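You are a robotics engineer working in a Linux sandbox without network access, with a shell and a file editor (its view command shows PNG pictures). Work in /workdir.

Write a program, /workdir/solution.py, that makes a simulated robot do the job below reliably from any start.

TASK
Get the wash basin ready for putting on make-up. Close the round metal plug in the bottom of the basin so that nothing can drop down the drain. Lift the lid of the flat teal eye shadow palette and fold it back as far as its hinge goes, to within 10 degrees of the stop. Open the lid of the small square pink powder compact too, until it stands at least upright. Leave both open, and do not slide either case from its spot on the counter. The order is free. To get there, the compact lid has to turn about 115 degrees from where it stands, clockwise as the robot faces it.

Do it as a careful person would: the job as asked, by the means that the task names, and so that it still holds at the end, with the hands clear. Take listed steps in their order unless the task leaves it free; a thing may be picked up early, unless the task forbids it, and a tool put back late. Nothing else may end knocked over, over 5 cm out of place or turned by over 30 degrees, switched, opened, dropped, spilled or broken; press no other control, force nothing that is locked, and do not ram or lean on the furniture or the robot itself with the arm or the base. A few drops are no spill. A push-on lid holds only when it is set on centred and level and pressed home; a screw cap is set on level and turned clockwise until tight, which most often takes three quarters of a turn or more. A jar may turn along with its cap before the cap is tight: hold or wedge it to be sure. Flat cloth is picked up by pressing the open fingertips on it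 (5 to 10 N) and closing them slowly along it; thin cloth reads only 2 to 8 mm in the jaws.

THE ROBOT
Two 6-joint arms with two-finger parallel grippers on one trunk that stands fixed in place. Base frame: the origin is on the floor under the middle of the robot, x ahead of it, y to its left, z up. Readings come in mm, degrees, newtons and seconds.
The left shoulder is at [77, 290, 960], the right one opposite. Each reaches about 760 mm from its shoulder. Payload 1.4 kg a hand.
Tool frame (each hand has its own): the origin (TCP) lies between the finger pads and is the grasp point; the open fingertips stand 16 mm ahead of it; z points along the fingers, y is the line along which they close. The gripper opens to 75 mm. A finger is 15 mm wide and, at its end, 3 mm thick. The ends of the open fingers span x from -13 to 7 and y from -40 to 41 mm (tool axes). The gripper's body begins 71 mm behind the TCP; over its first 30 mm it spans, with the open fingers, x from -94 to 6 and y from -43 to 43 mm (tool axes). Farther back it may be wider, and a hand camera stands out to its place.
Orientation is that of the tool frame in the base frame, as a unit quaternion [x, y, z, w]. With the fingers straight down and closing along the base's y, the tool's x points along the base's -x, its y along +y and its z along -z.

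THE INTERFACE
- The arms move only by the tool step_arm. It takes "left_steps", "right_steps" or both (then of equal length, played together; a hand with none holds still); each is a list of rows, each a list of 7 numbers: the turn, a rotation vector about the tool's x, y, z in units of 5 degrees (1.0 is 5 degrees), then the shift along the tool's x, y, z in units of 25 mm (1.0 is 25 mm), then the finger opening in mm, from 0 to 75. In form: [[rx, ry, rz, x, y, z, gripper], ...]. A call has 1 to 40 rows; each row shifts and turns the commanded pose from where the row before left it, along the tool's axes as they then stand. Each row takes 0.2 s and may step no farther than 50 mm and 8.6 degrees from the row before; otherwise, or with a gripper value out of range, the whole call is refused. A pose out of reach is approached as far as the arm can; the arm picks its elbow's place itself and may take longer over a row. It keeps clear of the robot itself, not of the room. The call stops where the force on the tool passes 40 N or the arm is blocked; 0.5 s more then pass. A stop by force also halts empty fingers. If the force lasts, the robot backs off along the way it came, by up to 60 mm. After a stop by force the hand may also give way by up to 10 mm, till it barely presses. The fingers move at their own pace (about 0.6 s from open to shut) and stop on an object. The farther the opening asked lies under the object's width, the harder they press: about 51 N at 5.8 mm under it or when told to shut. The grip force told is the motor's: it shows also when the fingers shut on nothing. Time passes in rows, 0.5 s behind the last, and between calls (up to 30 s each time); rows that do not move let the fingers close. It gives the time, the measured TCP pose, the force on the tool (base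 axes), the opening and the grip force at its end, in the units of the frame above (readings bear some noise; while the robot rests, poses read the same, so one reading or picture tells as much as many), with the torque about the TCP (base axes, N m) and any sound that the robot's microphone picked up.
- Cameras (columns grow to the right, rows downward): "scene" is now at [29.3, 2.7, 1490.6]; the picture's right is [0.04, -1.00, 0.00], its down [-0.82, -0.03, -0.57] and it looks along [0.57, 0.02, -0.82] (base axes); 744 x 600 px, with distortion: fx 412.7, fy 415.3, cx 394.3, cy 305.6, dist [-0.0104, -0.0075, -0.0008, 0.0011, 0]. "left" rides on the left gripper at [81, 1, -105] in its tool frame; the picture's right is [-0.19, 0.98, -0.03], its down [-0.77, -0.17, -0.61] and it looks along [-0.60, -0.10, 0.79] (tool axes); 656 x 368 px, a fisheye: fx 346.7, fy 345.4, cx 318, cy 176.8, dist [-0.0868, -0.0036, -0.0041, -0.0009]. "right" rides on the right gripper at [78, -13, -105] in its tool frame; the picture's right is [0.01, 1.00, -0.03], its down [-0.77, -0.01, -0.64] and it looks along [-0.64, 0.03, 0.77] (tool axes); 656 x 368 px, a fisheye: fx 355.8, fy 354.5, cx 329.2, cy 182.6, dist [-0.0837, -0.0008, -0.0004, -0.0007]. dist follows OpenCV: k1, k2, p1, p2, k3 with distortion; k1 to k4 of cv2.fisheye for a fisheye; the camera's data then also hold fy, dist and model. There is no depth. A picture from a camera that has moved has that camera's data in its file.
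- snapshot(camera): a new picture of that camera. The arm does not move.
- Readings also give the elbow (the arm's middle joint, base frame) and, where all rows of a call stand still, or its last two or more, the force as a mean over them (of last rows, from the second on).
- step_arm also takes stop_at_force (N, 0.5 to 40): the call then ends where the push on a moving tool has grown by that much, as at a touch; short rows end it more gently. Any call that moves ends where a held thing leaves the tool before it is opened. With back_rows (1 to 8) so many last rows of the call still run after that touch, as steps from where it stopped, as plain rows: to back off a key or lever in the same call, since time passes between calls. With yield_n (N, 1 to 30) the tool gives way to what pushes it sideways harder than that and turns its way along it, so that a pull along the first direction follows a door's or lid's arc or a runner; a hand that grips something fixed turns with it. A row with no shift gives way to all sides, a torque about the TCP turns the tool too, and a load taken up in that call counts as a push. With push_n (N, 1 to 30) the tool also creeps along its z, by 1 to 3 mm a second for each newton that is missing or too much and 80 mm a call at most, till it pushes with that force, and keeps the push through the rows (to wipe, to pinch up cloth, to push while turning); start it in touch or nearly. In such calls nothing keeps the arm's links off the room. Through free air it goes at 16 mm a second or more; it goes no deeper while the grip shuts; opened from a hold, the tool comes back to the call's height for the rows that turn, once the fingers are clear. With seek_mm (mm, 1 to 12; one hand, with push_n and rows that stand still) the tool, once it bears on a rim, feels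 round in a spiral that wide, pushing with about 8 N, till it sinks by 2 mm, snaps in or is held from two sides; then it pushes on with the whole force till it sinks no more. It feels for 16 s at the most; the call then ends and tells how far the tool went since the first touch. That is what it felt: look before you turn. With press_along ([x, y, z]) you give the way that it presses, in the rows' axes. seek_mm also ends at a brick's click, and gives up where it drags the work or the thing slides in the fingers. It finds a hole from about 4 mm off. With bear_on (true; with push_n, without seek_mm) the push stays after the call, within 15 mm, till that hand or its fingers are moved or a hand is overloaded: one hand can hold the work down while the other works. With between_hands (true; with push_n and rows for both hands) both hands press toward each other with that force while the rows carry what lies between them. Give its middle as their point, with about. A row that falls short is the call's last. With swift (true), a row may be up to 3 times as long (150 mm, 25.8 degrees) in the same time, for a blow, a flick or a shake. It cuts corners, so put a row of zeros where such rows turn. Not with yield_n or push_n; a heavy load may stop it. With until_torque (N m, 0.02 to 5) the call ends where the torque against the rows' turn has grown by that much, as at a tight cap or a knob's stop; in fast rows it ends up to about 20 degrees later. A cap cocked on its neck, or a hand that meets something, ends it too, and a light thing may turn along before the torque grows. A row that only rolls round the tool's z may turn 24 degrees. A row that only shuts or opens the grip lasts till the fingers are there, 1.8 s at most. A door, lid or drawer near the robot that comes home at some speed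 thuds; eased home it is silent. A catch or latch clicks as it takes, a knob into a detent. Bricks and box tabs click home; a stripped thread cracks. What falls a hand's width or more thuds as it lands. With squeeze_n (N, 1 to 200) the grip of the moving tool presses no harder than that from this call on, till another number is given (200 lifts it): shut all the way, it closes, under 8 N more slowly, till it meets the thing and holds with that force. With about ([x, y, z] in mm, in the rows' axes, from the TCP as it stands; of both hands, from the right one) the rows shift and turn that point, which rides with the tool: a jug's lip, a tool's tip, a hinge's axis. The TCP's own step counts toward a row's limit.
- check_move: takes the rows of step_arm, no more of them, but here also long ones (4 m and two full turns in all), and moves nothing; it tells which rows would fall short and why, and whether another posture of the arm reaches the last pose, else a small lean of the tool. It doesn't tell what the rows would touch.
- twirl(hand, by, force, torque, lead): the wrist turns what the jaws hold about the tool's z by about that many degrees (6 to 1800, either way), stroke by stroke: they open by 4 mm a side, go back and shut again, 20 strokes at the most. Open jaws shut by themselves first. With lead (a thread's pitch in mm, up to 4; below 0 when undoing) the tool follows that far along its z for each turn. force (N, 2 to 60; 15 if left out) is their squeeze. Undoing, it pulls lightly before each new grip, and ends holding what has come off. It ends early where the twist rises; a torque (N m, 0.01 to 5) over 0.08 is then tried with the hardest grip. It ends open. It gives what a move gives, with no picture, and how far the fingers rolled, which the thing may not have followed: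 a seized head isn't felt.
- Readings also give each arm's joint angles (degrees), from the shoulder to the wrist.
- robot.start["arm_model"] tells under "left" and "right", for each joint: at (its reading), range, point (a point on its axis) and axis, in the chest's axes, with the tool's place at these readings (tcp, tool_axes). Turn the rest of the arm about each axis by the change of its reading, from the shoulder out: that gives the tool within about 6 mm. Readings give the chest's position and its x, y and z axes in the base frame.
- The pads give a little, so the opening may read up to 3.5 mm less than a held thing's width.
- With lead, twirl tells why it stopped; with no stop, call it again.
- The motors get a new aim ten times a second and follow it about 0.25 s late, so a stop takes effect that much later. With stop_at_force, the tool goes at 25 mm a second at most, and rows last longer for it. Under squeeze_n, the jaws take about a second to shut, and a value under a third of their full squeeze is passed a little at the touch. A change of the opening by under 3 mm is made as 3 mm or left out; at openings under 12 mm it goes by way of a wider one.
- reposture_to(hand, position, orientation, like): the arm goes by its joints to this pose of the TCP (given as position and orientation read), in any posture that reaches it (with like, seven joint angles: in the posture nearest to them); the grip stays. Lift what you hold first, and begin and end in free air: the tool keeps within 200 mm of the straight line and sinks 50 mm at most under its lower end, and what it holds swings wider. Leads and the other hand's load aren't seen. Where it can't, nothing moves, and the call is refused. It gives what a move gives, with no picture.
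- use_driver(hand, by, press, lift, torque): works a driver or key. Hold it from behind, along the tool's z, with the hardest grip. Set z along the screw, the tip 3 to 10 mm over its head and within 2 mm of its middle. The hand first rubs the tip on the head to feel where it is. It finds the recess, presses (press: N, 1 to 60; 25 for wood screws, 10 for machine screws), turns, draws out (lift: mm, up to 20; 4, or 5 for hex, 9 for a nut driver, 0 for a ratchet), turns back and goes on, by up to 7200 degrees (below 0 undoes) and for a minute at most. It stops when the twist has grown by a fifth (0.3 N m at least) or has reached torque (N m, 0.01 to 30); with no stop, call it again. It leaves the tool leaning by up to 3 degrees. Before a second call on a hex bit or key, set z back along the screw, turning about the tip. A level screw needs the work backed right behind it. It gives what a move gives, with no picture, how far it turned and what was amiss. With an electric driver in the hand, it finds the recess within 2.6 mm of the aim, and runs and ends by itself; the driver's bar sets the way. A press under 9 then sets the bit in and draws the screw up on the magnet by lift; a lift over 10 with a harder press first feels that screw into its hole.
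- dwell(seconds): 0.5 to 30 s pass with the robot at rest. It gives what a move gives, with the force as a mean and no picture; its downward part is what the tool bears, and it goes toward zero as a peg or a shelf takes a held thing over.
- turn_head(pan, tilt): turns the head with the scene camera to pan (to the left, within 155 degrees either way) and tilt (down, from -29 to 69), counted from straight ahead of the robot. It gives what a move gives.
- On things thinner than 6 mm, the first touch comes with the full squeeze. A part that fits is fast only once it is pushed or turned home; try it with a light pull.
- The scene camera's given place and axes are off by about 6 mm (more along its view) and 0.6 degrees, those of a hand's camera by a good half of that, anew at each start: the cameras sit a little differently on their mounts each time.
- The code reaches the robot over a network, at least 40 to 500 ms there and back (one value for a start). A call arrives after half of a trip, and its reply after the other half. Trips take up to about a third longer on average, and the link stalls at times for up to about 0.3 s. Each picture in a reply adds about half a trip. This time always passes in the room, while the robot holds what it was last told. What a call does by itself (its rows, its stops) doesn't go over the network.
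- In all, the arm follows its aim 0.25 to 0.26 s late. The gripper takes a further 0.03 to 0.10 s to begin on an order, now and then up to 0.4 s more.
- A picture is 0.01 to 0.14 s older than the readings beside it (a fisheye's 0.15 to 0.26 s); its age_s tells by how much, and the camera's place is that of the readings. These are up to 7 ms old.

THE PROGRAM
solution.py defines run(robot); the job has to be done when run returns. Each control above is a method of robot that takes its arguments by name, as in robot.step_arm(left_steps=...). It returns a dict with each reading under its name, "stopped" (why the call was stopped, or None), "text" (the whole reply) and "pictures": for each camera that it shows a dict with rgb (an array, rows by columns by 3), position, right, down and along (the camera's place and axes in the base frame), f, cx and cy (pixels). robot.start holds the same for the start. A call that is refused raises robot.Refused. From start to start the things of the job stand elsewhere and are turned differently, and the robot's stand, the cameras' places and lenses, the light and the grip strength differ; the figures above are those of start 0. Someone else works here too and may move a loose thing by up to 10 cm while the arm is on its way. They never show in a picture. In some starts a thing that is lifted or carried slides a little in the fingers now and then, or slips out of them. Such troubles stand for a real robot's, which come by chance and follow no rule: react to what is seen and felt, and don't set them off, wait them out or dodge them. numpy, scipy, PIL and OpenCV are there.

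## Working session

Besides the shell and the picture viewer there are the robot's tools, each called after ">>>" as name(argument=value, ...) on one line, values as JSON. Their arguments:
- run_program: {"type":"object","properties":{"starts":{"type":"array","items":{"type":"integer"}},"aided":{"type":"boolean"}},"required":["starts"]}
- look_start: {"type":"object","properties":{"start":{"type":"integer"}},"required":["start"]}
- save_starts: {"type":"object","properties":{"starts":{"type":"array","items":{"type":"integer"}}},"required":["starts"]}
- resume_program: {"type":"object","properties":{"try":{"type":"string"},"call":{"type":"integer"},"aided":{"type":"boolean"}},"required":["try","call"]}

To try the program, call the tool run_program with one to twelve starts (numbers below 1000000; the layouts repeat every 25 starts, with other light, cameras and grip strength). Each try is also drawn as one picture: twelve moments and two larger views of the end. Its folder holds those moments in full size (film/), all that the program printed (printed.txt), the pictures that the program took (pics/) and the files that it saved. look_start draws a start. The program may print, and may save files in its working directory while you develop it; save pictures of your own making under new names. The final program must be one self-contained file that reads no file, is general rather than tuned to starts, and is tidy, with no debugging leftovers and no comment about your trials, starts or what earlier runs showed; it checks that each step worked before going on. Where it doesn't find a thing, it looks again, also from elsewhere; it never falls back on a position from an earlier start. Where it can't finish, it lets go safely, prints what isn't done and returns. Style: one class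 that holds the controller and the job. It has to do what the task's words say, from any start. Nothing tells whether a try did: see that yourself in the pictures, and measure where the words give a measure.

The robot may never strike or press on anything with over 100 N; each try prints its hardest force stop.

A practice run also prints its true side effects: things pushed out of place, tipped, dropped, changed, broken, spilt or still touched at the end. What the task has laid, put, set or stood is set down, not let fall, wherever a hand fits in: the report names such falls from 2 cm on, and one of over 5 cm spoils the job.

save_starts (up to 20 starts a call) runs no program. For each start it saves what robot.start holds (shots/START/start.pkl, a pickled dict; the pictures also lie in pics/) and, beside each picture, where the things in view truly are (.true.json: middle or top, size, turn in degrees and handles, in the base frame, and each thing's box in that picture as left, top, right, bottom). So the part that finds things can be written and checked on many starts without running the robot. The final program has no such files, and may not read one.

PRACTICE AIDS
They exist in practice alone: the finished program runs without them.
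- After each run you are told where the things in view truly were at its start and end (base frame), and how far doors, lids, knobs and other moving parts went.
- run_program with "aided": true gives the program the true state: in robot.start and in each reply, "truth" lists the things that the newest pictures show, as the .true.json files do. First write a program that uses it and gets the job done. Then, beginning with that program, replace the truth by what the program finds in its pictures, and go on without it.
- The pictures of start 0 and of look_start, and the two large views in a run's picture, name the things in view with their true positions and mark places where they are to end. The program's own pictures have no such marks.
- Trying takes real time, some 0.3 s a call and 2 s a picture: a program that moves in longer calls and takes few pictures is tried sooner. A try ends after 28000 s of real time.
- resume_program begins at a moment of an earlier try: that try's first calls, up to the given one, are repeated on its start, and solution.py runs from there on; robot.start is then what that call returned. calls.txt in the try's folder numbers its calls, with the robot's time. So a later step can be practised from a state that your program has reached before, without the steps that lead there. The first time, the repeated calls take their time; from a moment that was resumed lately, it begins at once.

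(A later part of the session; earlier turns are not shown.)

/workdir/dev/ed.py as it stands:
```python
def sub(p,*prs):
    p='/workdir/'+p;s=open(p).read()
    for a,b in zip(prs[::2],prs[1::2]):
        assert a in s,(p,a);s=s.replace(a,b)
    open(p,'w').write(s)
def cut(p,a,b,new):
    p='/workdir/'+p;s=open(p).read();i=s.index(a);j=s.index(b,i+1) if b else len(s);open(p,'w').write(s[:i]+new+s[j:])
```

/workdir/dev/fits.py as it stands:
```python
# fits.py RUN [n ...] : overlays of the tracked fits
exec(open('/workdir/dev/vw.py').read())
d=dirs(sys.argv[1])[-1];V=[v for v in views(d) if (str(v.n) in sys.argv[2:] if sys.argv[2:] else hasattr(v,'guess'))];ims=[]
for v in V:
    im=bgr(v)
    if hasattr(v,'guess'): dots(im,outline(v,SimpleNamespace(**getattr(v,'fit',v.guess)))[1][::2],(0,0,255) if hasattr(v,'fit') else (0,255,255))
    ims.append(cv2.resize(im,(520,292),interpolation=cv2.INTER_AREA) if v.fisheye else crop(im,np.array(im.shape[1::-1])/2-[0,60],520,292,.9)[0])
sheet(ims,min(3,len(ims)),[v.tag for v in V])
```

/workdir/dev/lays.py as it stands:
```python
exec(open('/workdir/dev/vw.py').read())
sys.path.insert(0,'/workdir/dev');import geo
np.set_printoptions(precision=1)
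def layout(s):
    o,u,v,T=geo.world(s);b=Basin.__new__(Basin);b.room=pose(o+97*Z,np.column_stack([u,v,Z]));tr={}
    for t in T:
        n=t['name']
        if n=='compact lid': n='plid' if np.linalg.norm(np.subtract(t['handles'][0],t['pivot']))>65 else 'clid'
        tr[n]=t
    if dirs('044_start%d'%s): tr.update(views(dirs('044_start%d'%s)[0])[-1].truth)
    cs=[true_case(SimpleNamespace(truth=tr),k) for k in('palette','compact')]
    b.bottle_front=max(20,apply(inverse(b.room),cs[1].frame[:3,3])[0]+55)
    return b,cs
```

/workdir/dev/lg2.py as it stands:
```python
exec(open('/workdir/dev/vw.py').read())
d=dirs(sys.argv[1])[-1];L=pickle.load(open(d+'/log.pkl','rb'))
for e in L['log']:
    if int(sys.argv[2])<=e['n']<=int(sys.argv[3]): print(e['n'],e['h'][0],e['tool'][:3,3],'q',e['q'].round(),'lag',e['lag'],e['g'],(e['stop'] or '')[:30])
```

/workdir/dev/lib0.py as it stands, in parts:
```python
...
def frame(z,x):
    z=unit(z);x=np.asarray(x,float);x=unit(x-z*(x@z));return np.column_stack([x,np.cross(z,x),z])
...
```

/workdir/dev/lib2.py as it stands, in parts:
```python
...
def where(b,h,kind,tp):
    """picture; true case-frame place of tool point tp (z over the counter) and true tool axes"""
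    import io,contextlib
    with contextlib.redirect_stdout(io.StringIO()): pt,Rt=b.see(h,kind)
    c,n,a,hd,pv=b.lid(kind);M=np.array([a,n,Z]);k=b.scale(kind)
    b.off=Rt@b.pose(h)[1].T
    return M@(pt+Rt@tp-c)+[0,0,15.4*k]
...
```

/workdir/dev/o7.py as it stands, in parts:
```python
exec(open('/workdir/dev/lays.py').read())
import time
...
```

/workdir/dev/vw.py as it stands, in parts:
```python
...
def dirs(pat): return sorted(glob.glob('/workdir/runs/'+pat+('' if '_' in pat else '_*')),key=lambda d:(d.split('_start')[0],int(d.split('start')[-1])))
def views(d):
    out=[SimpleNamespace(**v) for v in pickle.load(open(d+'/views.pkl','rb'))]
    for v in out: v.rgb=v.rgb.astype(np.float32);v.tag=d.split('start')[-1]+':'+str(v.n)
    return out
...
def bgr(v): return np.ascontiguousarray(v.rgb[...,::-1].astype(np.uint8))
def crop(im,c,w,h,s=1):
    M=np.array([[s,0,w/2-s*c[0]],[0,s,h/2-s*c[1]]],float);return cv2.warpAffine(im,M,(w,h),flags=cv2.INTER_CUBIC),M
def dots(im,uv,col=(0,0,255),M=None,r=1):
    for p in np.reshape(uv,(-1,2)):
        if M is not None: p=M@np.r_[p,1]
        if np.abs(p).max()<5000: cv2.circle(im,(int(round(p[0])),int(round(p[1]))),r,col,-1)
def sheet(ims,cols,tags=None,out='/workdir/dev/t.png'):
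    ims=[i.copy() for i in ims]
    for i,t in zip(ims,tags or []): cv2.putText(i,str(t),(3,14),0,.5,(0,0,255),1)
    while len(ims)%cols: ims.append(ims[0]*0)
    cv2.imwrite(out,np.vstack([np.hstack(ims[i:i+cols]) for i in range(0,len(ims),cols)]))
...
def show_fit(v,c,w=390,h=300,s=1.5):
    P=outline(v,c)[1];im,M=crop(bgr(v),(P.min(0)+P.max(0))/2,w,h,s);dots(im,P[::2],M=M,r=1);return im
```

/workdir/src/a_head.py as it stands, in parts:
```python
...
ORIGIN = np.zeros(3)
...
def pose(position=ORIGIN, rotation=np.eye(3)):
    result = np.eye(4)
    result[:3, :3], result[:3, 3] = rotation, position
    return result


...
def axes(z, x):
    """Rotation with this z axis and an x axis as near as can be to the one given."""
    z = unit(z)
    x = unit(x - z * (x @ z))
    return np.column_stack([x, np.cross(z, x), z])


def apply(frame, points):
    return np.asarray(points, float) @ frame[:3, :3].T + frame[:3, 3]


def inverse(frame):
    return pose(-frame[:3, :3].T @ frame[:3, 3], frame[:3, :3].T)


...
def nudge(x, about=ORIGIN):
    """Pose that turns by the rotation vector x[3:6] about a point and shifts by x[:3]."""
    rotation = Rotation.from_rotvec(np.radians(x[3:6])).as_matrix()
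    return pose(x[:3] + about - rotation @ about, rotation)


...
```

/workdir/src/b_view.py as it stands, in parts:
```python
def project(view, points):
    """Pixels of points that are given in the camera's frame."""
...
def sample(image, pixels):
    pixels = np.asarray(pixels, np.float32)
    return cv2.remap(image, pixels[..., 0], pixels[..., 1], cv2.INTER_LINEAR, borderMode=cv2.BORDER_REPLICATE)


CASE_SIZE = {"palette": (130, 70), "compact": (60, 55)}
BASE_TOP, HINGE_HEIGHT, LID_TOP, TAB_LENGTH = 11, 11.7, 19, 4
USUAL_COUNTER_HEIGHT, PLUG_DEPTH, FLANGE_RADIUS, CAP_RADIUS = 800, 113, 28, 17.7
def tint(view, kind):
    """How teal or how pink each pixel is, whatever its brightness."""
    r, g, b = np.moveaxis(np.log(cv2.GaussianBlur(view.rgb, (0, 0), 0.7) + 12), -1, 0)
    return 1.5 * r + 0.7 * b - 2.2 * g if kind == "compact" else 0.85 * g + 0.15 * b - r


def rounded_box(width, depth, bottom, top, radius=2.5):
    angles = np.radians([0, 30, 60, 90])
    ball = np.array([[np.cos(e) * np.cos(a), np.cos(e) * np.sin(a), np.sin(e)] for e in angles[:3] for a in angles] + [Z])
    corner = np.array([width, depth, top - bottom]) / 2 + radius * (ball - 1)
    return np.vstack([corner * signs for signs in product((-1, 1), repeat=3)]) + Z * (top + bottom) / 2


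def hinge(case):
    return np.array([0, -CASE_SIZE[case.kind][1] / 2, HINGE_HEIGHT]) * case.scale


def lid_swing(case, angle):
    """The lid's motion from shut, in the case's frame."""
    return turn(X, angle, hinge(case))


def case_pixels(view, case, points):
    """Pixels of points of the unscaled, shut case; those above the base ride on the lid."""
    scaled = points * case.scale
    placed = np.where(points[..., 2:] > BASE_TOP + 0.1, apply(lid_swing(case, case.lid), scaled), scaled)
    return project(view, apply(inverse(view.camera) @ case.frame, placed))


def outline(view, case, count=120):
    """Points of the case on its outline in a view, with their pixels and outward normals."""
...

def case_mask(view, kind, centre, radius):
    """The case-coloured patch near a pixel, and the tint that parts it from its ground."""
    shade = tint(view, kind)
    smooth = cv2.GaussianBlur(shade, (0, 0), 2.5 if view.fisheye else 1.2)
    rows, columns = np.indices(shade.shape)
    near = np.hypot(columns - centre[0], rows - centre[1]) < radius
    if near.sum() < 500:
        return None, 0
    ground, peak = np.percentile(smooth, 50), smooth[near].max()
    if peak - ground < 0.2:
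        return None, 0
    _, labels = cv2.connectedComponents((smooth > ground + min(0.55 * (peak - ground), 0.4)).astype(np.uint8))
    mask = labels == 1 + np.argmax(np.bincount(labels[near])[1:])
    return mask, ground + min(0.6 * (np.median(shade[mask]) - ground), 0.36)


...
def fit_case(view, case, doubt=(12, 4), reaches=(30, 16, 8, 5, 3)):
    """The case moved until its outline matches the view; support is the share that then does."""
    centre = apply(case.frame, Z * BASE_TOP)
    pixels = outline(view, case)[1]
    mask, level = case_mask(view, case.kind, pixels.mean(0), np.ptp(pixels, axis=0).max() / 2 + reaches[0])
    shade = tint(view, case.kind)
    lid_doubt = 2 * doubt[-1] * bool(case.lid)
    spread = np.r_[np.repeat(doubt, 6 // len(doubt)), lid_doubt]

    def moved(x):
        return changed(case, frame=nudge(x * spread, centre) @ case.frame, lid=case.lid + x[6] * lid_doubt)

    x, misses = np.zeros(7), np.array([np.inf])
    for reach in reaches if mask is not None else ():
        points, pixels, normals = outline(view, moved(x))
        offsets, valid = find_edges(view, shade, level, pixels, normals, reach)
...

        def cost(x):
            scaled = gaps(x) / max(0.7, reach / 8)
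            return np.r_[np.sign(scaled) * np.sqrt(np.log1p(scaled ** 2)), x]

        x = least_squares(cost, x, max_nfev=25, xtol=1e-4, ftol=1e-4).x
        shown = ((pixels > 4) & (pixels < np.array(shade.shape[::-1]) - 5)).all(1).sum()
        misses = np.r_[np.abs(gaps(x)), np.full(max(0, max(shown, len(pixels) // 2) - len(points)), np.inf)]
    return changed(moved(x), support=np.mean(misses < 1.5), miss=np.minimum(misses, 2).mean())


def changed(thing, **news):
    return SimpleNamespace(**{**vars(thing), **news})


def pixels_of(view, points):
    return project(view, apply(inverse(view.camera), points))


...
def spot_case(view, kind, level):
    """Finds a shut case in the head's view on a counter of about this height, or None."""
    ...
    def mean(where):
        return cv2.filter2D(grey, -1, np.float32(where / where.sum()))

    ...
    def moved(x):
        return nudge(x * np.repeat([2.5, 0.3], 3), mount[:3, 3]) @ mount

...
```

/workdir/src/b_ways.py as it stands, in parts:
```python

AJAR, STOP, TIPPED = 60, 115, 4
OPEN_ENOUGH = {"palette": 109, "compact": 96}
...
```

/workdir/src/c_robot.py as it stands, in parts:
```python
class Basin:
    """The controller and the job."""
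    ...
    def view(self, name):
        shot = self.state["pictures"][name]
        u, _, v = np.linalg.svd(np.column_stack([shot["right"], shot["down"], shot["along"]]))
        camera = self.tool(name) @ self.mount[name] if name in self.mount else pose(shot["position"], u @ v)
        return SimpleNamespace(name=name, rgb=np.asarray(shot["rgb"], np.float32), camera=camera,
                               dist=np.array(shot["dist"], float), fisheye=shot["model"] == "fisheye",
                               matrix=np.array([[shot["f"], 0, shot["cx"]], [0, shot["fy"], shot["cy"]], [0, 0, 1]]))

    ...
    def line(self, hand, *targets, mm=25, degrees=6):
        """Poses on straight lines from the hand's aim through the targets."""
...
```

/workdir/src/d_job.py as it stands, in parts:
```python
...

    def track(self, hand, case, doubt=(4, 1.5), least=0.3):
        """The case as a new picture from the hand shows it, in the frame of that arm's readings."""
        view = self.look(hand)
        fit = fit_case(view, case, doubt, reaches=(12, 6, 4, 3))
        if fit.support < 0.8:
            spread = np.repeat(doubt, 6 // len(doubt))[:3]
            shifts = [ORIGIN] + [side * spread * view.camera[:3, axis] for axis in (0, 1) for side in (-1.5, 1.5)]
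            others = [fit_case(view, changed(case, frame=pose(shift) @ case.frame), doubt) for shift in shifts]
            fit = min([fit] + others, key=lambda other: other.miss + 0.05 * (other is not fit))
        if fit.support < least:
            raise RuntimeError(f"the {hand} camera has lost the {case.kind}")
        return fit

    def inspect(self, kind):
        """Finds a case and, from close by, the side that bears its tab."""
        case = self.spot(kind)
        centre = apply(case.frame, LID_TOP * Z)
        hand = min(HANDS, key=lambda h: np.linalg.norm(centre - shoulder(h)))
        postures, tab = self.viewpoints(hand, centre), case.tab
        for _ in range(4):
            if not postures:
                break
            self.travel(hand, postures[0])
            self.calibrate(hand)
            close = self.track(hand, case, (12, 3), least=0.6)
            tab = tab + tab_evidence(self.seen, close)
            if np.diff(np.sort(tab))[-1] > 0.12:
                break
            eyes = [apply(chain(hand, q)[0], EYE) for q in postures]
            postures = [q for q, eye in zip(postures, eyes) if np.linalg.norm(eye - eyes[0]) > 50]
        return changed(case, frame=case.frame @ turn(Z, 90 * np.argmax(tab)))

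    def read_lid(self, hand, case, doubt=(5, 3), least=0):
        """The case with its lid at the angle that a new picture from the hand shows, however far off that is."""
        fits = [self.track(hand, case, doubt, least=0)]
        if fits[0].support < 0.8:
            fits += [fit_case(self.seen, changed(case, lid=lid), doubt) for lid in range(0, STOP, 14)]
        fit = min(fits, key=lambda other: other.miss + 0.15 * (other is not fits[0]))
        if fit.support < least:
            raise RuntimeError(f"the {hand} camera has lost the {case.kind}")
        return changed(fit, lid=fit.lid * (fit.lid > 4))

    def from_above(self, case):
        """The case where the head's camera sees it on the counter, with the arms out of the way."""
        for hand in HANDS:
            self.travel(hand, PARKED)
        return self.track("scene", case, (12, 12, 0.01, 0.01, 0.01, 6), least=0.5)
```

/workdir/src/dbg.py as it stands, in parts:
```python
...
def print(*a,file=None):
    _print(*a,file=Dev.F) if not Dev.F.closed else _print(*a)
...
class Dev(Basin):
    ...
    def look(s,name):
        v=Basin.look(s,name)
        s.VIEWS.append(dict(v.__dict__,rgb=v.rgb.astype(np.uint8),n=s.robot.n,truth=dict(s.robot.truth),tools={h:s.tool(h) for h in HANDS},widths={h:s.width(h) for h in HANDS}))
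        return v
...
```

```bash
cd /workdir; dev/tr 065_start1 all | awk '$1<126 || /^T/' | sed -n '8,38p' | cut -c1-100;  python dev/fits.py 065_start1 $(awk '/ sup / && $1>80 && $1<126 {print $1}' runs/065_start1/track.txt | sed -n '1p;2p;3p;4p;5p;8p;9p;10p;11p')
```

```text
47 l sup 0.71 k1.015 L0 [-0.   2.3  6.5] y [57  0 -1] 60.2 -0.0
52 l sup 0.73 k1.015 L0 [0.1 2.2 6.5] y [57  0 -1] 60.2 0.0
54 l sup 0.70 k1.015 L0 [0.1 2.4 6.9] y [57  0  0] 60.2 0.0
TAKE compact right [ 0.  -0.2  5.3] [55.9  4.3 82.8] score 30
57 r sup 0.83 k1.015 L0 [  6.3  -3.4 -58.9] y [ 2 57 -1] 75.0 0.0
59 r sup 0.74 k1.015 L0 [ -4.9   1.3 -29.3] y [ 0 57 -3] 75.0 0.0
63 r sup 0.77 k1.015 L0 [  2.2  -1.1 -17.9] y [ 0 57 -2] 75.0 0.0
65 r sup 0.71 k1.015 L0 [ 1.  -0.4  3.6] y [ 0 57 -4] 75.0 0.0
68 r sup 0.78 k1.015 L0 [0.9 0.2 3. ] y [ 0 57 -7] 55.4 0.0
71 r sup 0.82 k1.015 L0 [ 1.  -0.4  1.8] y [ 0 57 -8] 55.4 -0.0
74 r sup 0.88 k1.015 L0 [ 0.9 -0.   2.1] y [ 1 57 -6] 55.4 -0.0
TAKE compact left [ 0.   1.8 14.7] [ 55.9   4.3 -82.8] score 27
77 l sup 0.97 k1.015 L0 [-38.8  -8.3  79.2] y [-1 57  4] 75.0 -0.0
79 l sup 0.97 k1.015 L0 [-13.7   3.1  51.9] y [-1 57  3] 75.0 -0.0
82 l sup 0.95 k1.015 L0 [-1.2  1.2 38.3] y [ 0 57  3] 75.0 -0.0
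85 l sup 0.94 k1.015 L0 [ 0.8  3.4 15.3] y [ 0 57  3] 75.0 -0.0
88 l sup 0.92 k1.015 L0 [ 1.  -0.  14.4] y [ 1 57  3] 60.9 -0.0
92 r sup 0.79 k1.015 L51 [1.  0.1 1.9] y [ 1 57 -5] 55.4 62.7
95 r sup 0.75 k1.015 L56 [0.8 0.  1.2] y [ 1 57 -5] 55.4 62.7
TAKE compact left [  0.  -12.5  46. ] [ 17.4 -49.2 -85.3] score 17
98 l sup 0.66 k1.015 L63 [-64.3  12.6 119. ] y [ -2  50 -28] 75.0 62.6
Trying again, as the lid doesn't stand as expected.
100 r sup 0.72 k1.015 L0 [ 0.9 -0.1  2.3] y [ 0 57 -6] 55.4 62.6
103 r sup 0.78 k1.015 L0 [ 0.9 -0.1  1.7] y [ 0 57 -6] 55.4 62.5
TAKE compact left [ 0.   1.8 14.7] [ 55.9   4.3 -82.8] score 33
106 l sup 0.71 k1.015 L0 [-56.7  -7.1  77.7] y [ 1 57  4] 75.0 62.5
108 l sup 0.67 k1.015 L0 [-10.5   2.9  55.1] y [-1 57  2] 75.0 62.5
112 l sup 0.70 k1.015 L0 [-0.1  0.2 38.8] y [ 1 57  3] 75.0 62.4
114 l sup 0.68 k1.015 L0 [ 4.3  4.5 12. ] y [ 0 57  3] 75.0 62.4
117 l sup 0.61 k1.015 L0 [ 4.  -0.2 12.6] y [ 2 57  4] 59.2 50.6
118 TEXT stopped in row 7 (left hand): the held thing left the tool; the commanded pose is now the m
```

View /workdir/dev/t.png

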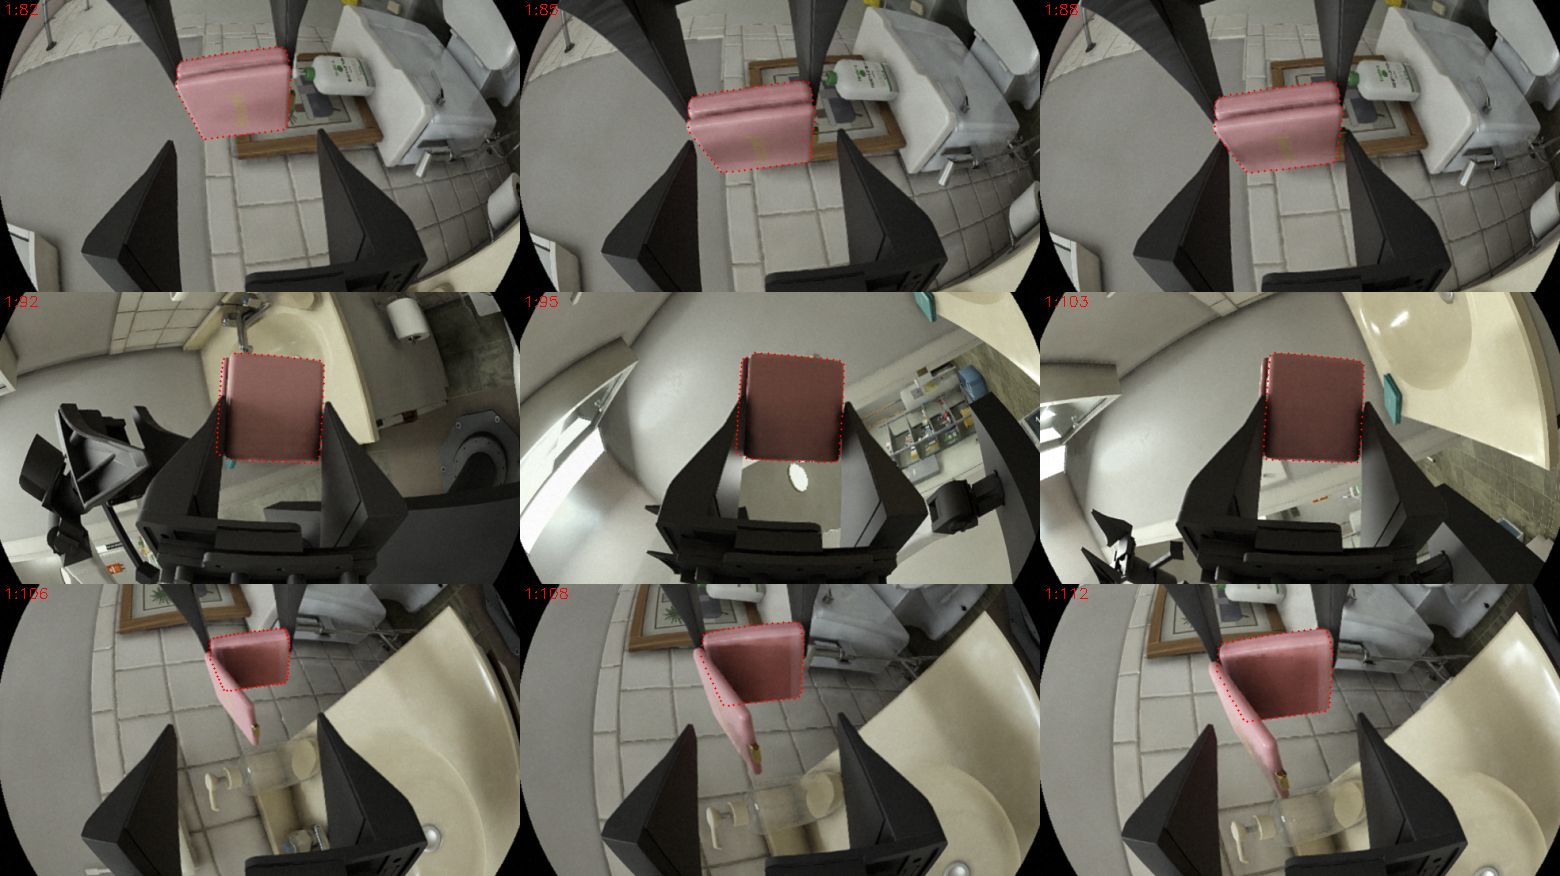

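```bash
cd /workdir; python - <<'E'
exec(open('dev/ed.py').read())
sub('src/b_view.py','''    return changed(moved(x), support=np.mean(misses < 1.5), miss=np.minimum(misses, 2).mean())
''','''    stray = 1 if mask is None else np.mean(~silhouette(view, moved(x))[mask])
    return changed(moved(x), support=np.mean(misses < 1.5), stray=stray, miss=np.minimum(misses, 2).mean() + 5 * stray)
''','''def case_mask(''','''def silhouette(view, case):
    """The pixels that the case covers, with a narrow margin."""
    canvas = np.zeros(view.rgb.shape[:2], np.uint8)
    for span in ((0, BASE_TOP), (HINGE_HEIGHT, LID_TOP)):
        pixels = np.clip(case_pixels(view, case, rounded_box(*CASE_SIZE[case.kind], *span)), -3000, 3000)
        cv2.fillConvexPoly(canvas, cv2.convexHull(np.int32(pixels.round())), 1)
    return cv2.dilate(canvas, np.ones((7, 7) if view.fisheye else (3, 3))) > 0


def case_mask(''')
sub('src/d_job.py','if fits[0].support < 0.8:','if fits[0].support < 0.6 or fits[0].stray > 0.03:','other.miss + 0.15 *','other.miss + 0.25 *')
E
cat > dev/q.py <<'E'
exec(open('/workdir/dev/vw.py').read())
b=Basin.__new__(Basin)
for d in dirs('063')+dirs('065'):
  out=[]
  for v in views(d):
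    if not hasattr(v,'fit') or not v.fisheye: continue
    g=SimpleNamespace(**v.guess);t=v.truth[g.kind[0]+'lid']['now']
    if t<5 and not g.lid: continue
    T=inverse(g.frame)@v.tools[v.name]
    if T[2,2]>0.5 or (np.linalg.norm(T[:3,3])<85 and v.widths[v.name]>20): continue
    b.seen=v;b.look=lambda h:v
    f=b.read_lid(v.name,g,(15,4));out.append('%d:%.0f>%.0f/%.0f(%.2f,%.2f)%s'%(v.n,g.lid,f.lid,t,f.support,f.stray,'!!'*(abs(f.lid-t)>8)))
  print(d[-10:],*out)
E
python dev/q.py
```

```text
Traceback (most recent call last):
  File "/workdir/dev/q.py", line 12, in <module>
    f=b.read_lid(v.name,g,(15,4));out.append('%d:%.0f>%.0f/%.0f(%.2f,%.2f)%s'%(v.n,g.lid,f.lid,t,f.support,f.stray,'!!'*(abs(f.lid-t)>8)))
                                                                                                                   ~~~~^^~~~~~~~~~~~~~~~
TypeError: can't multiply sequence by non-int of type 'numpy.bool'
```

```bash
cd /workdir; sed -i "s/'!!'\*(abs/'!!'*bool(abs/; s/%d:%.0f>%.0f\/%.0f(%.2f,%.2f)%s'%(v.n,g.lid,f.lid,t,f.support,f.stray/%d:%.0f>%.0f\/%.0f(%.0f,%.0f)%s'%(v.n,g.lid,f.lid,t,100*f.support,100*f.stray/; s/print(d\[-10:\],\*out)/print(d[-10:],len(out),*[o for o in out if '!' in o])/" dev/q.py; time python dev/q.py
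```

```text
063_start8 17 275:20>56/65(100,0)!! 277:56>56/65(99,0)!!
065_start1 13 106:0>0/62(71,4)!! 323:69>-0/76(58,1)!! 331:117>136/23(56,7)!! 340:115>111/48(69,0)!!
065_start8 25 310:109>106/115(78,8)!!
065_start9 7 118:-0>0/61(81,2)!! 140:60>0/112(89,0)!! 148:0>0/112(92,0)!! 168:0>0/115(92,0)!! 187:0>0/115(92,0)!! 207:0>0/115(92,0)!!
real	0m35.613s
user	0m33.890s
sys	0m0.974s
```

```bash
cd /workdir; cat > dev/q2.py <<'E'
exec(open('/workdir/dev/vw.py').read())
ims=[];tags=[]
for s,ns in((1,(106,323,331,340)),(8,(310,)),(9,(118,140,148))):
  for v in views(dirs('065_start%d'%s)[0]):
    if v.n in ns:
        g=SimpleNamespace(**v.guess);P=outline(v,g)[1];m,l=case_mask(v,g.kind,P.mean(0),np.ptp(P,axis=0).max()/2+30)
        im=bgr(v);cv2.drawContours(im,cv2.findContours(m.astype(np.uint8),0,1)[0],-1,(0,255,0));dots(im,outline(v,SimpleNamespace(**v.fit))[1][::2])
        ims.append(crop(im,(328,184),390,290,.9)[0]);tags.append(v.tag)
sheet(ims,4,tags)
E
python dev/q2.py
```

```text
(no output)
```

View /workdir/dev/t.png

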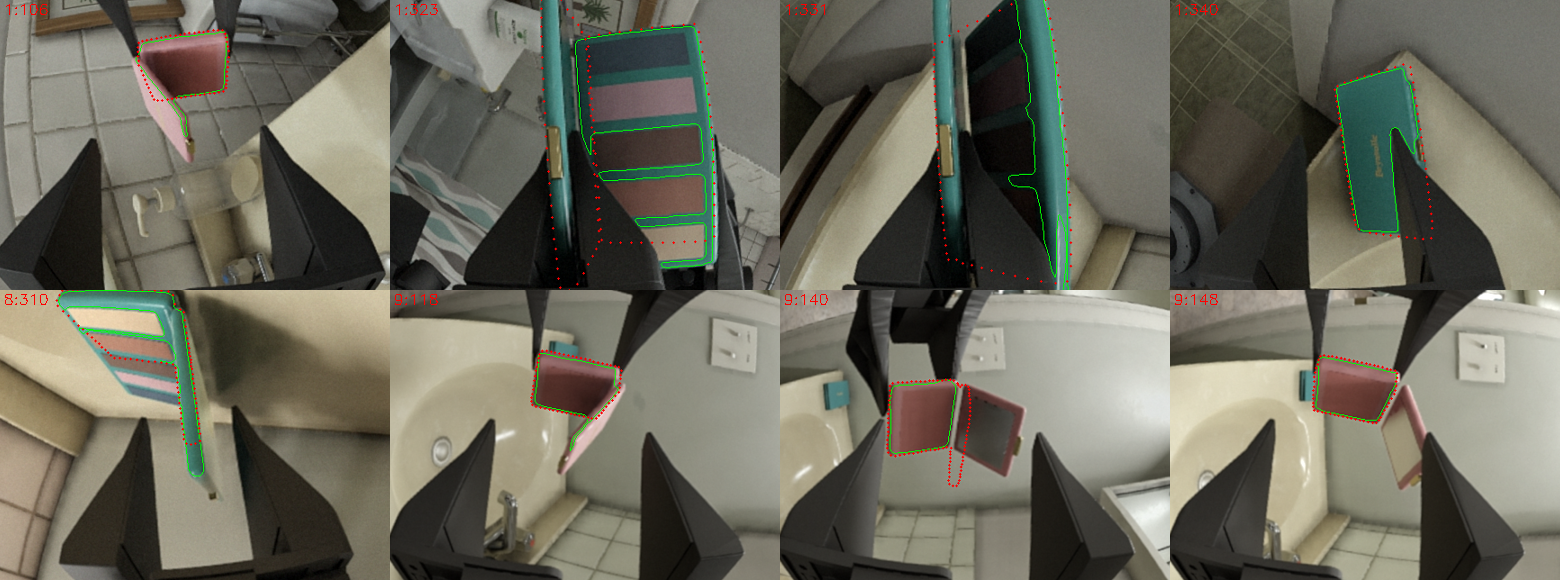

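```bash
cd /workdir; cat > dev/q2.py <<'E'
exec(open('/workdir/dev/vw.py').read())
ims=[];tags=[]
for r,ns in(('065_start1',(106,323,331)),('065_start8',(310,)),('065_start9',(148,)),('063_start8',(372,378,128))):
  for v in views(dirs(r)[0]):
    if v.n in ns:
        g=SimpleNamespace(**v.guess);t=tint(v,g.kind);t=t-np.median(t)
        im=cv2.applyColorMap(np.uint8(np.clip(t/0.5,0,1)*255),cv2.COLORMAP_JET);im=np.where((t>.07)[...,None],im,bgr(v))
        ims.append(crop(im,(328,184),390,290,.9)[0]);tags.append(v.tag)
sheet(ims,4,tags)
E
python dev/q2.py
```

```text
(no output)
```

View /workdir/dev/t.png

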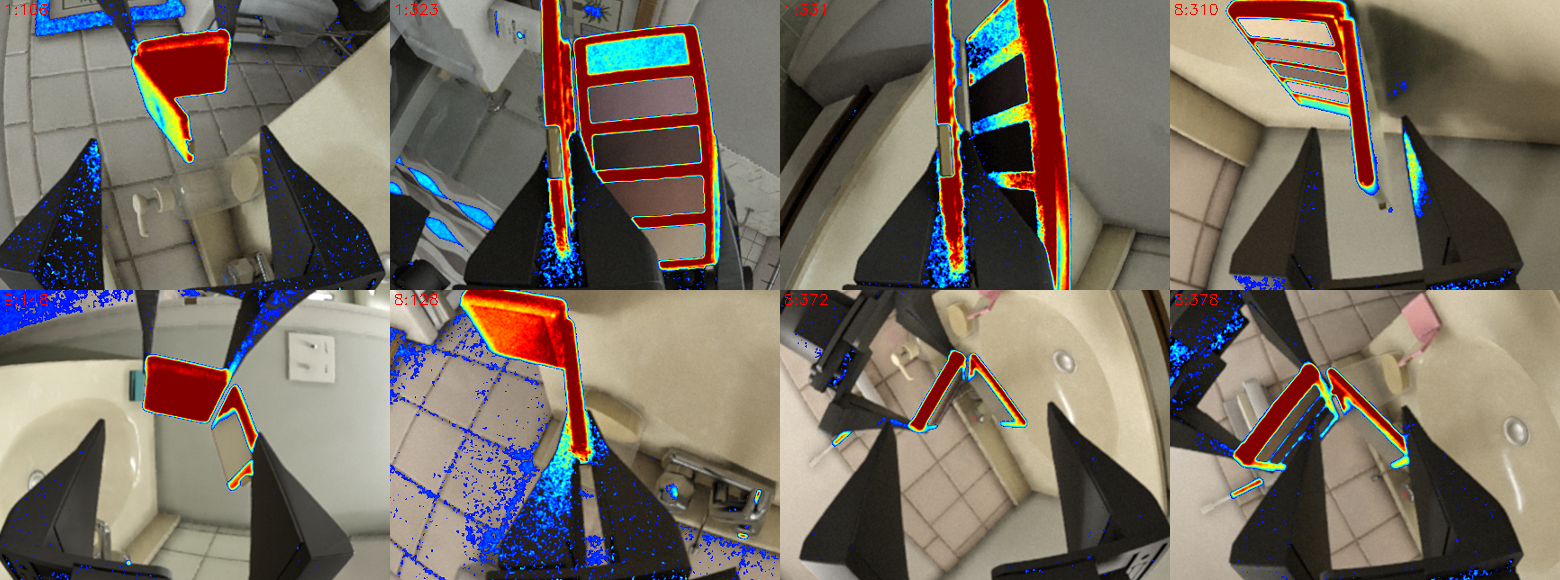

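```bash
cd /workdir; python - <<'E'
exec(open('dev/ed.py').read())
cut('src/b_view.py','def silhouette','def case_mask','''def match_case(view, case, spread):
    """The case shifted, turned and opened until it covers as much of its own colour and as little else as can be."""
    def slab(outer, inner):
        ring, half = np.array([[-1, -1], [1, -1], [1, 1], [-1, 1]]), np.array(CASE_SIZE[case.kind]) / 2
        return case.scale * np.vstack([np.c_[ring * (half - rim), [z] * 4] for rim, z in ((0, outer), (0, inner), (3, inner))])

    centre, size = apply(case.frame, Z * BASE_TOP), 200
    sight = apply(inverse(view.camera), centre)
    gaze = axes(sight, X)
    focal = size / 2 * np.linalg.norm(sight) / (CASE_SIZE[case.kind][0] / 2 + 75)
    pixels = project(view, np.dstack([*(np.mgrid[:size, :size][::-1] - size / 2), np.full((size, size), focal)]) @ gaze.T)
    shade = tint(view, case.kind)
    shade -= np.median(shade)
    lit = np.clip((cv2.blur(view.rgb.max(-1), (3, 3)) - 35) / 30 + 3 * np.maximum(0, shade - 0.4), 0.05, 1)
    votes = sample(np.clip((shade - 0.22) / 0.12, -1, 1) * lit, pixels) * (np.abs(pixels / shade.shape[::-1] - 0.5) < 0.5).all(-1)
    worth = np.stack([0 * votes, votes, np.clip(votes, -0.03, 0.8)]).reshape(3, -1)  # ground, paint, mirror or powder
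    slabs, to_gaze = (slab(0, BASE_TOP), slab(LID_TOP, HINGE_HEIGHT)), inverse(view.camera @ pose(ORIGIN, gaze))

    def moved(x):
        return changed(case, frame=nudge(x * spread, centre) @ case.frame, lid=np.clip(case.lid + x[6] * spread[6], 0, STOP))

    def score(x):
        trial, canvas = moved(x), np.zeros((size, size), np.uint8)
        frames = to_gaze @ trial.frame, to_gaze @ trial.frame @ lid_swing(trial, trial.lid)
        base_first = sum(frame[:3, 2] @ apply(frames[0], hinge(case)) for frame in frames) < 0
        for index in (0, 1) if base_first else (1, 0):
            points = apply(frames[index], slabs[index])
            flat = np.int32(16 * (focal * points[:, :2] / np.maximum(points[:, 2:], 20) + size / 2))
            cv2.fillConvexPoly(canvas, cv2.convexHull(flat[:8]), 1, shift=4)
            if (points[4] - points[0]) @ points[4] < 0:
                cv2.fillConvexPoly(canvas, flat[8:], 2, shift=4)
        covered = np.flatnonzero(canvas)
        return worth[canvas.ravel()[covered], covered].sum() / 20 - x @ x / 2

    chance, mean, scatter = np.random.default_rng(0), np.zeros(7), np.eye(7)
    for _ in range(22):
        best = np.array(sorted(chance.multivariate_normal(mean, scatter, 50), key=score)[-10:])
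        mean, scatter = best.mean(0), 0.6 * scatter + 0.04 * (best - mean).T @ (best - mean)
    return changed(moved(mean), match=score(mean))


''')
sub('src/b_view.py','''    stray = 1 if mask is None else np.mean(~silhouette(view, moved(x))[mask])
    return changed(moved(x), support=np.mean(misses < 1.5), stray=stray, miss=np.minimum(misses, 2).mean() + 5 * stray)
''','''    return changed(moved(x), support=np.mean(misses < 1.5), miss=np.minimum(misses, 2).mean())
''','''    shade = tint(view, case.kind)
    lid_doubt''','''    shade = tint(view, case.kind)
    level = min(level, np.median(shade) + 0.24) if case.lid else level
    lid_doubt''','''BASE_TOP, HINGE''','''STOP = 115
BASE_TOP, HINGE''')
sub('src/b_ways.py','AJAR, STOP, TIPPED = 60, 115, 4','AJAR, TIPPED = 60, 4')
cut('src/d_job.py','    def track','    def inspect','''    def track(self, name, case, doubt=(4, 1.5), least=0.3, lids=()):
        """The case as a new picture shows it. Its lid may also stand near one of the further angles given."""
        view = self.look(name)
        spread = np.r_[np.repeat(doubt, 6 // len(doubt)), 12 if lids else 2 * doubt[-1] * bool(case.lid)]
        matches = [match_case(view, changed(case, lid=lid), spread) for lid in (case.lid, *lids)]
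        rough = max(matches, key=lambda match: match.match + 3 * (match is matches[0]))
        fit = fit_case(view, changed(rough, lid=rough.lid * (rough.lid > 6)), np.minimum(doubt, 4), (5, 3, 3) if rough.lid else (10, 6, 4, 3))
        if fit.support < least:
            raise RuntimeError(f"the {name} camera has lost the {case.kind}")
        return fit

''')
cut('src/d_job.py','    def read_lid','    def from_above','')
E
cat > dev/q.py <<'E'
exec(open('/workdir/dev/vw.py').read())
import time
b=Basin.__new__(Basin);ims=[];tags=[]
for d in dirs('063')+dirs('065'):
  out=[];err=[];t0=time.time()
  for v in views(d):
    if not hasattr(v,'fit'): continue
    g=SimpleNamespace(**v.guess);t=v.truth[g.kind[0]+'lid']['now']
    if t<5 and not g.lid: continue
    if v.fisheye:
      T=inverse(g.frame)@v.tools[v.name]
      if T[2,2]>0.5 or (np.linalg.norm(T[:3,3])<70 and v.widths[v.name]>50): continue
    b.seen=v;b.look=lambda h:v
    f=b.track(v.name,g,(15,4) if v.fisheye else (12,12,.01,.01,.01,6),0,(20,60,100) if v.fisheye else ());err.append(f.lid-t)
    if abs(f.lid-t)>6 or not v.fisheye or v.n in(310,378): out.append('%d:%.0f>%.0f/%.0f(%.0f)'%(v.n,g.lid,f.lid,t,100*f.support));ims.append(show_fit(v,f,260,220,.7 if v.fisheye else 2.5));tags.append(v.tag)
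  print(d[-10:],len(err),np.median(np.abs(err)).round(1),round(time.time()-t0),*out)
sheet(ims[:24],6,tags)
E
python dev/q.py
```

```text
063_start8 26 1.1 23 138:115>113/115(80) 166:115>113/115(85) 277:56>56/65(100) 281:55>57/65(79) 309:-3>111/93(66) 378:76>82/82(53)
065_start1 14 1.0 14 98:60>0/63(70) 135:106>0/107(81) 310:60>66/69(55) 312:61>54/69(62) 320:64>79/72(60) 340:115>112/48(70)
065_start8 32 2.0 28 139:115>113/115(84) 270:114>118/115(68) 301:147>119/115(66) 310:109>108/115(80) 314:106>106/115(85)
065_start9 12 1.6 11 118:-0>0/61(81) 120:0>0/61(69) 207:0>0/115(91)
```

View /workdir/dev/t.png

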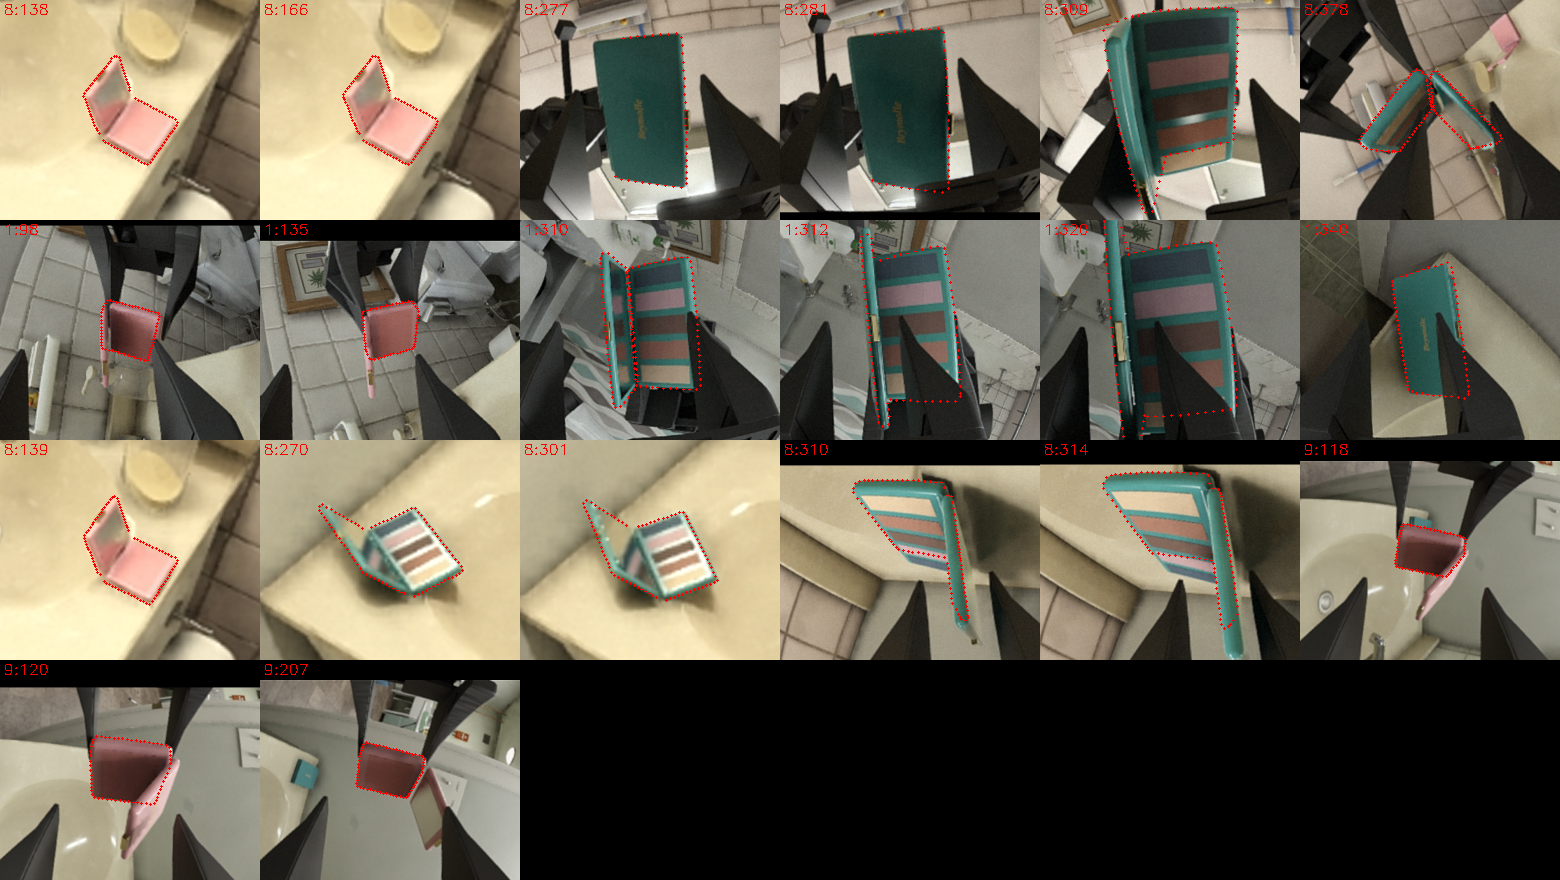

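```bash
cd /workdir; cat > dev/q2.py <<'E'
exec(open('/workdir/dev/lays.py').read())
ims=[]
for d in dirs('044'):
    s=int(d.split('start')[-1]);b,cs=layout(s);v=[v for v in views(d) if not v.fisheye][0]
    U,V=np.mgrid[200:-260:-.6667,360:-310:-.6667];P=apply(b.room,np.dstack([U,V,0*U]))
    f=[spot_case(v,c.kind,b.room[2,3]) for c in cs];off=np.mean([a.frame[:3,3]-c.frame[:3,3] for a,c in zip(f,cs) if a is not None],0)*[1,1,0]
    im=sample(v.rgb,pixels_of(v,P+off));ims.append(im/np.median(im)*150)
im=np.ascontiguousarray(np.clip(np.median(ims,0),0,255)[...,::-1].astype(np.uint8))
px=lambda p:np.int32(np.c_[(360-p[:,1])*1.5,(200-p[:,0])*1.5])
for s in range(25):
    b,cs=layout(s)
    for c in cs:
        T=inverse(b.room)@c.frame;D=CASE_SIZE[c.kind][1]*c.scale;q=px(apply(T,[[0,0,0],[0,-.29*D,0]]))
        cv2.line(im,q[0],q[1],(255,0,0));cv2.circle(im,q[1],2,(0,0,255),-1);cv2.putText(im,str(s),q[1]+2,0,.35,(0,0,0))
for u in(-200,-100,0):
  for v in(-300,-200,200,300): cv2.drawMarker(im,px(np.array([[u,v]]))[0],(0,160,0),0,10)
cv2.imwrite('dev/t.png',im[200:])
E
python dev/q2.py
```

```text
(no output)
```

View /workdir/dev/t.png

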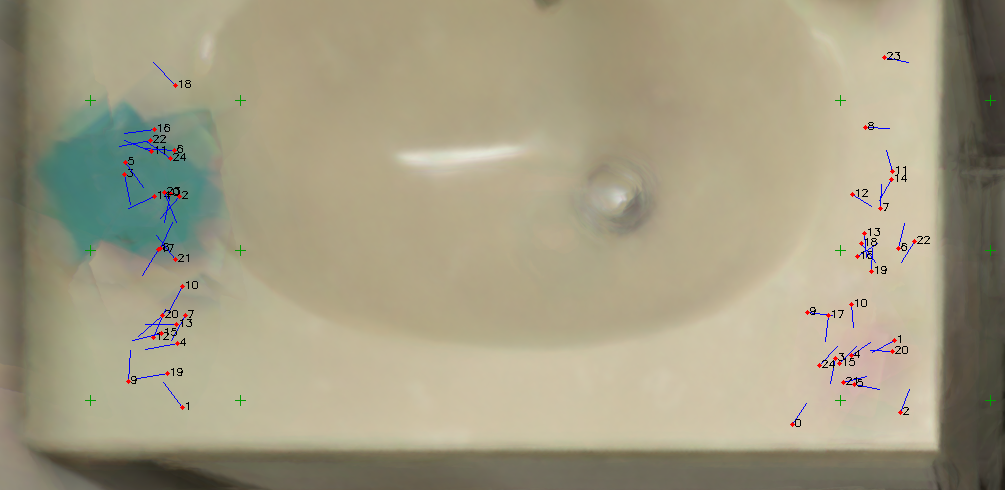

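```bash
cd /workdir; python dev/lg2.py 065_start1 322 329 | grep ' l '; python dev/lg2.py 065_start8 317 323; tail -12 runs/065_start9/track.txt | cut -c1-90;  python dev/lg2.py 065_start9 250 266 | cut -c1-110; python dev/fits.py 065_start9 $(awk '/ sup / {print $1}' runs/065_start9/track.txt | tail -6)
```

```text
322 l [ 332.9   17.6 1126.8] q [ 55. -21. 120.  12.  98. -64.] lag [ 0.4 -0.2 -0.1 -0.2 -0.8  0.1] 5.6 
328 l [449.4 139.1 993.7] q [ 42.  20. 146. -86. 134. -63.] lag [-0.  -0.   0.   0.1 -0.  -0. ] 5.4 out of reach
318 l [675.1 267.9 845.4] q [-3. 60. 54. 26. 75. 23.] lag [-0.4 -0.1 -1.8  0.7 -0.1 -0.6] 4.9 
319 l [675.5 268.3 859.2] q [-3. 60. 51. 30. 75. 23.] lag [-0.4 -0.8 -1.6  0.8 -0.1 -0.6] 4.9 
320 l [663.4 272.9 846.6] q [-3. 56. 60. 24. 74. 23.] lag [-0.4 -0.8 -0.7  0.1 -0.4 -0.8] 4.9 
321 l [638.2 290.8 864.9] q [-11.  48.  89.  -9.  56.  55.] lag [-0.4  0.  -0.8  0.1 -1.1 -0.2] 4.9 
323 l [654.6 281.2 846.6] q [-10.  53.  83. -10.  56.  56.] lag [-0.  -0.1  0.1  0.   0.  -0.1] 4.9 stopped in row 6 (left hand): 
MARK palette 233 419.4
237 l sup 0.77 k0.965 L0 [-60.1 -33.3  74.1] y [ 40 -25  33] 74.9 -0.0
239 l sup 0.93 k0.965 L0 [ 85.3 -50.8  82.3] y [-9 46 32] 74.9 -0.0
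TAKE palette left [52.7 -0.9 12.4] [-69.5  10.  -71.2] score -4
242 l sup 1.00 k0.965 L0 [90.4 -5.7 74.4] y [-1 56 10] 74.9 -0.0
244 l sup 0.98 k0.965 L0 [67.  -4.7 52.6] y [ 0 56 10] 74.9 -0.0
248 l sup 0.94 k0.965 L0 [54.1 -1.8 36.7] y [ 0 56 10] 74.9 -0.0
252 l sup 0.92 k0.965 L0 [51.4 -2.1 21.7] y [ 0 56 10] 74.9 -0.0
256 l sup 0.91 k0.965 L0 [47.3  2.7 27.9] y [-1 56 11] 74.9 -0.0
260 l sup 0.79 k0.965 L0 [41.7 13.1 28.3] y [ 0 56 11] 74.6 -0.0
264 l sup 0.95 k0.965 L0 [48.7  4.3 27.5] y [-1 57  9] 74.6 -0.0
Not done: opening the palette, as the left hand has missed the palette.
250 l [672.8 177.4 828.6] q [ 15.  64.  48.  32. 116.  46.] lag [-0.2 -0.1 -0.1 -0.3  0.1 -0.1] 74.9 
251 l [675.3 177.6 831.6] q [ 15.  64.  47.  31. 116.  45.] lag [-0.1 -0.1 -0.6  0.3  0.1  0.1] 74.9 
253 l [680.1 173.3 840.7] q [ 16.  67.  39.  37. 116.  46.] lag [ 0.1  0.   0.7 -0.7  0.1  0.1] 74.9 
254 l [680.1 172.8 837.7] q [ 16.  67.  41.  36. 117.  46.] lag [-0.   0.5  0.9 -0.4 -1.   0.1] 74.9 
255 l [680.5 173.6 837. ] q [ 16.  67.  41.  35. 116.  46.] lag [ 0.   1.1  0.2  0.8 -1.4  0.1] 74.9 
257 l [680.1 170.8 835. ] q [ 16.  69.  37.  38. 118.  45.] lag [ 0.1  2.2  0.6  0.5 -2.   0.3] 74.9 
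258 l [681.  171.2 833.8] q [ 16.  70.  36.  39. 118.  45.] lag [-0.   2.5  1.7  0.1 -3.6  0.8] 74.9 
259 l [690.7 166.5 835.6] q [ 16.  69.  38.  34. 118.  46.] lag [-0.1  2.8  1.1  4.1 -3.   0.8] 74.6 
261 l [682.7 170.2 834.6] q [ 16.  69.  38.  37. 118.  46.] lag [-0.3  3.2  1.6  4.3 -3.2  0.6] 74.6 
262 l [684.7 171.1 834.7] q [ 16.  68.  41.  34. 118.  46.] lag [-0.3  3.9  1.   5.7 -2.9  0.6] 74.6 
263 l [681.6 172.5 834.9] q [ 16.  69.  38.  37. 118.  46.] lag [-0.2  2.1  2.2  2.8 -2.6  0.6] 74.6 
265 l [680.3 172.  833.8] q [ 16.  68.  39.  37. 118.  46.] lag [-0.2  2.5  1.3  3.2 -2.6  0.5] 59.3 
266 l [680.8 171.1 834.9] q [ 16.  69.  38.  38. 118.  46.] lag [-0.2  2.1  2.4  2.5 -2.5  0.2] 74.9 
```

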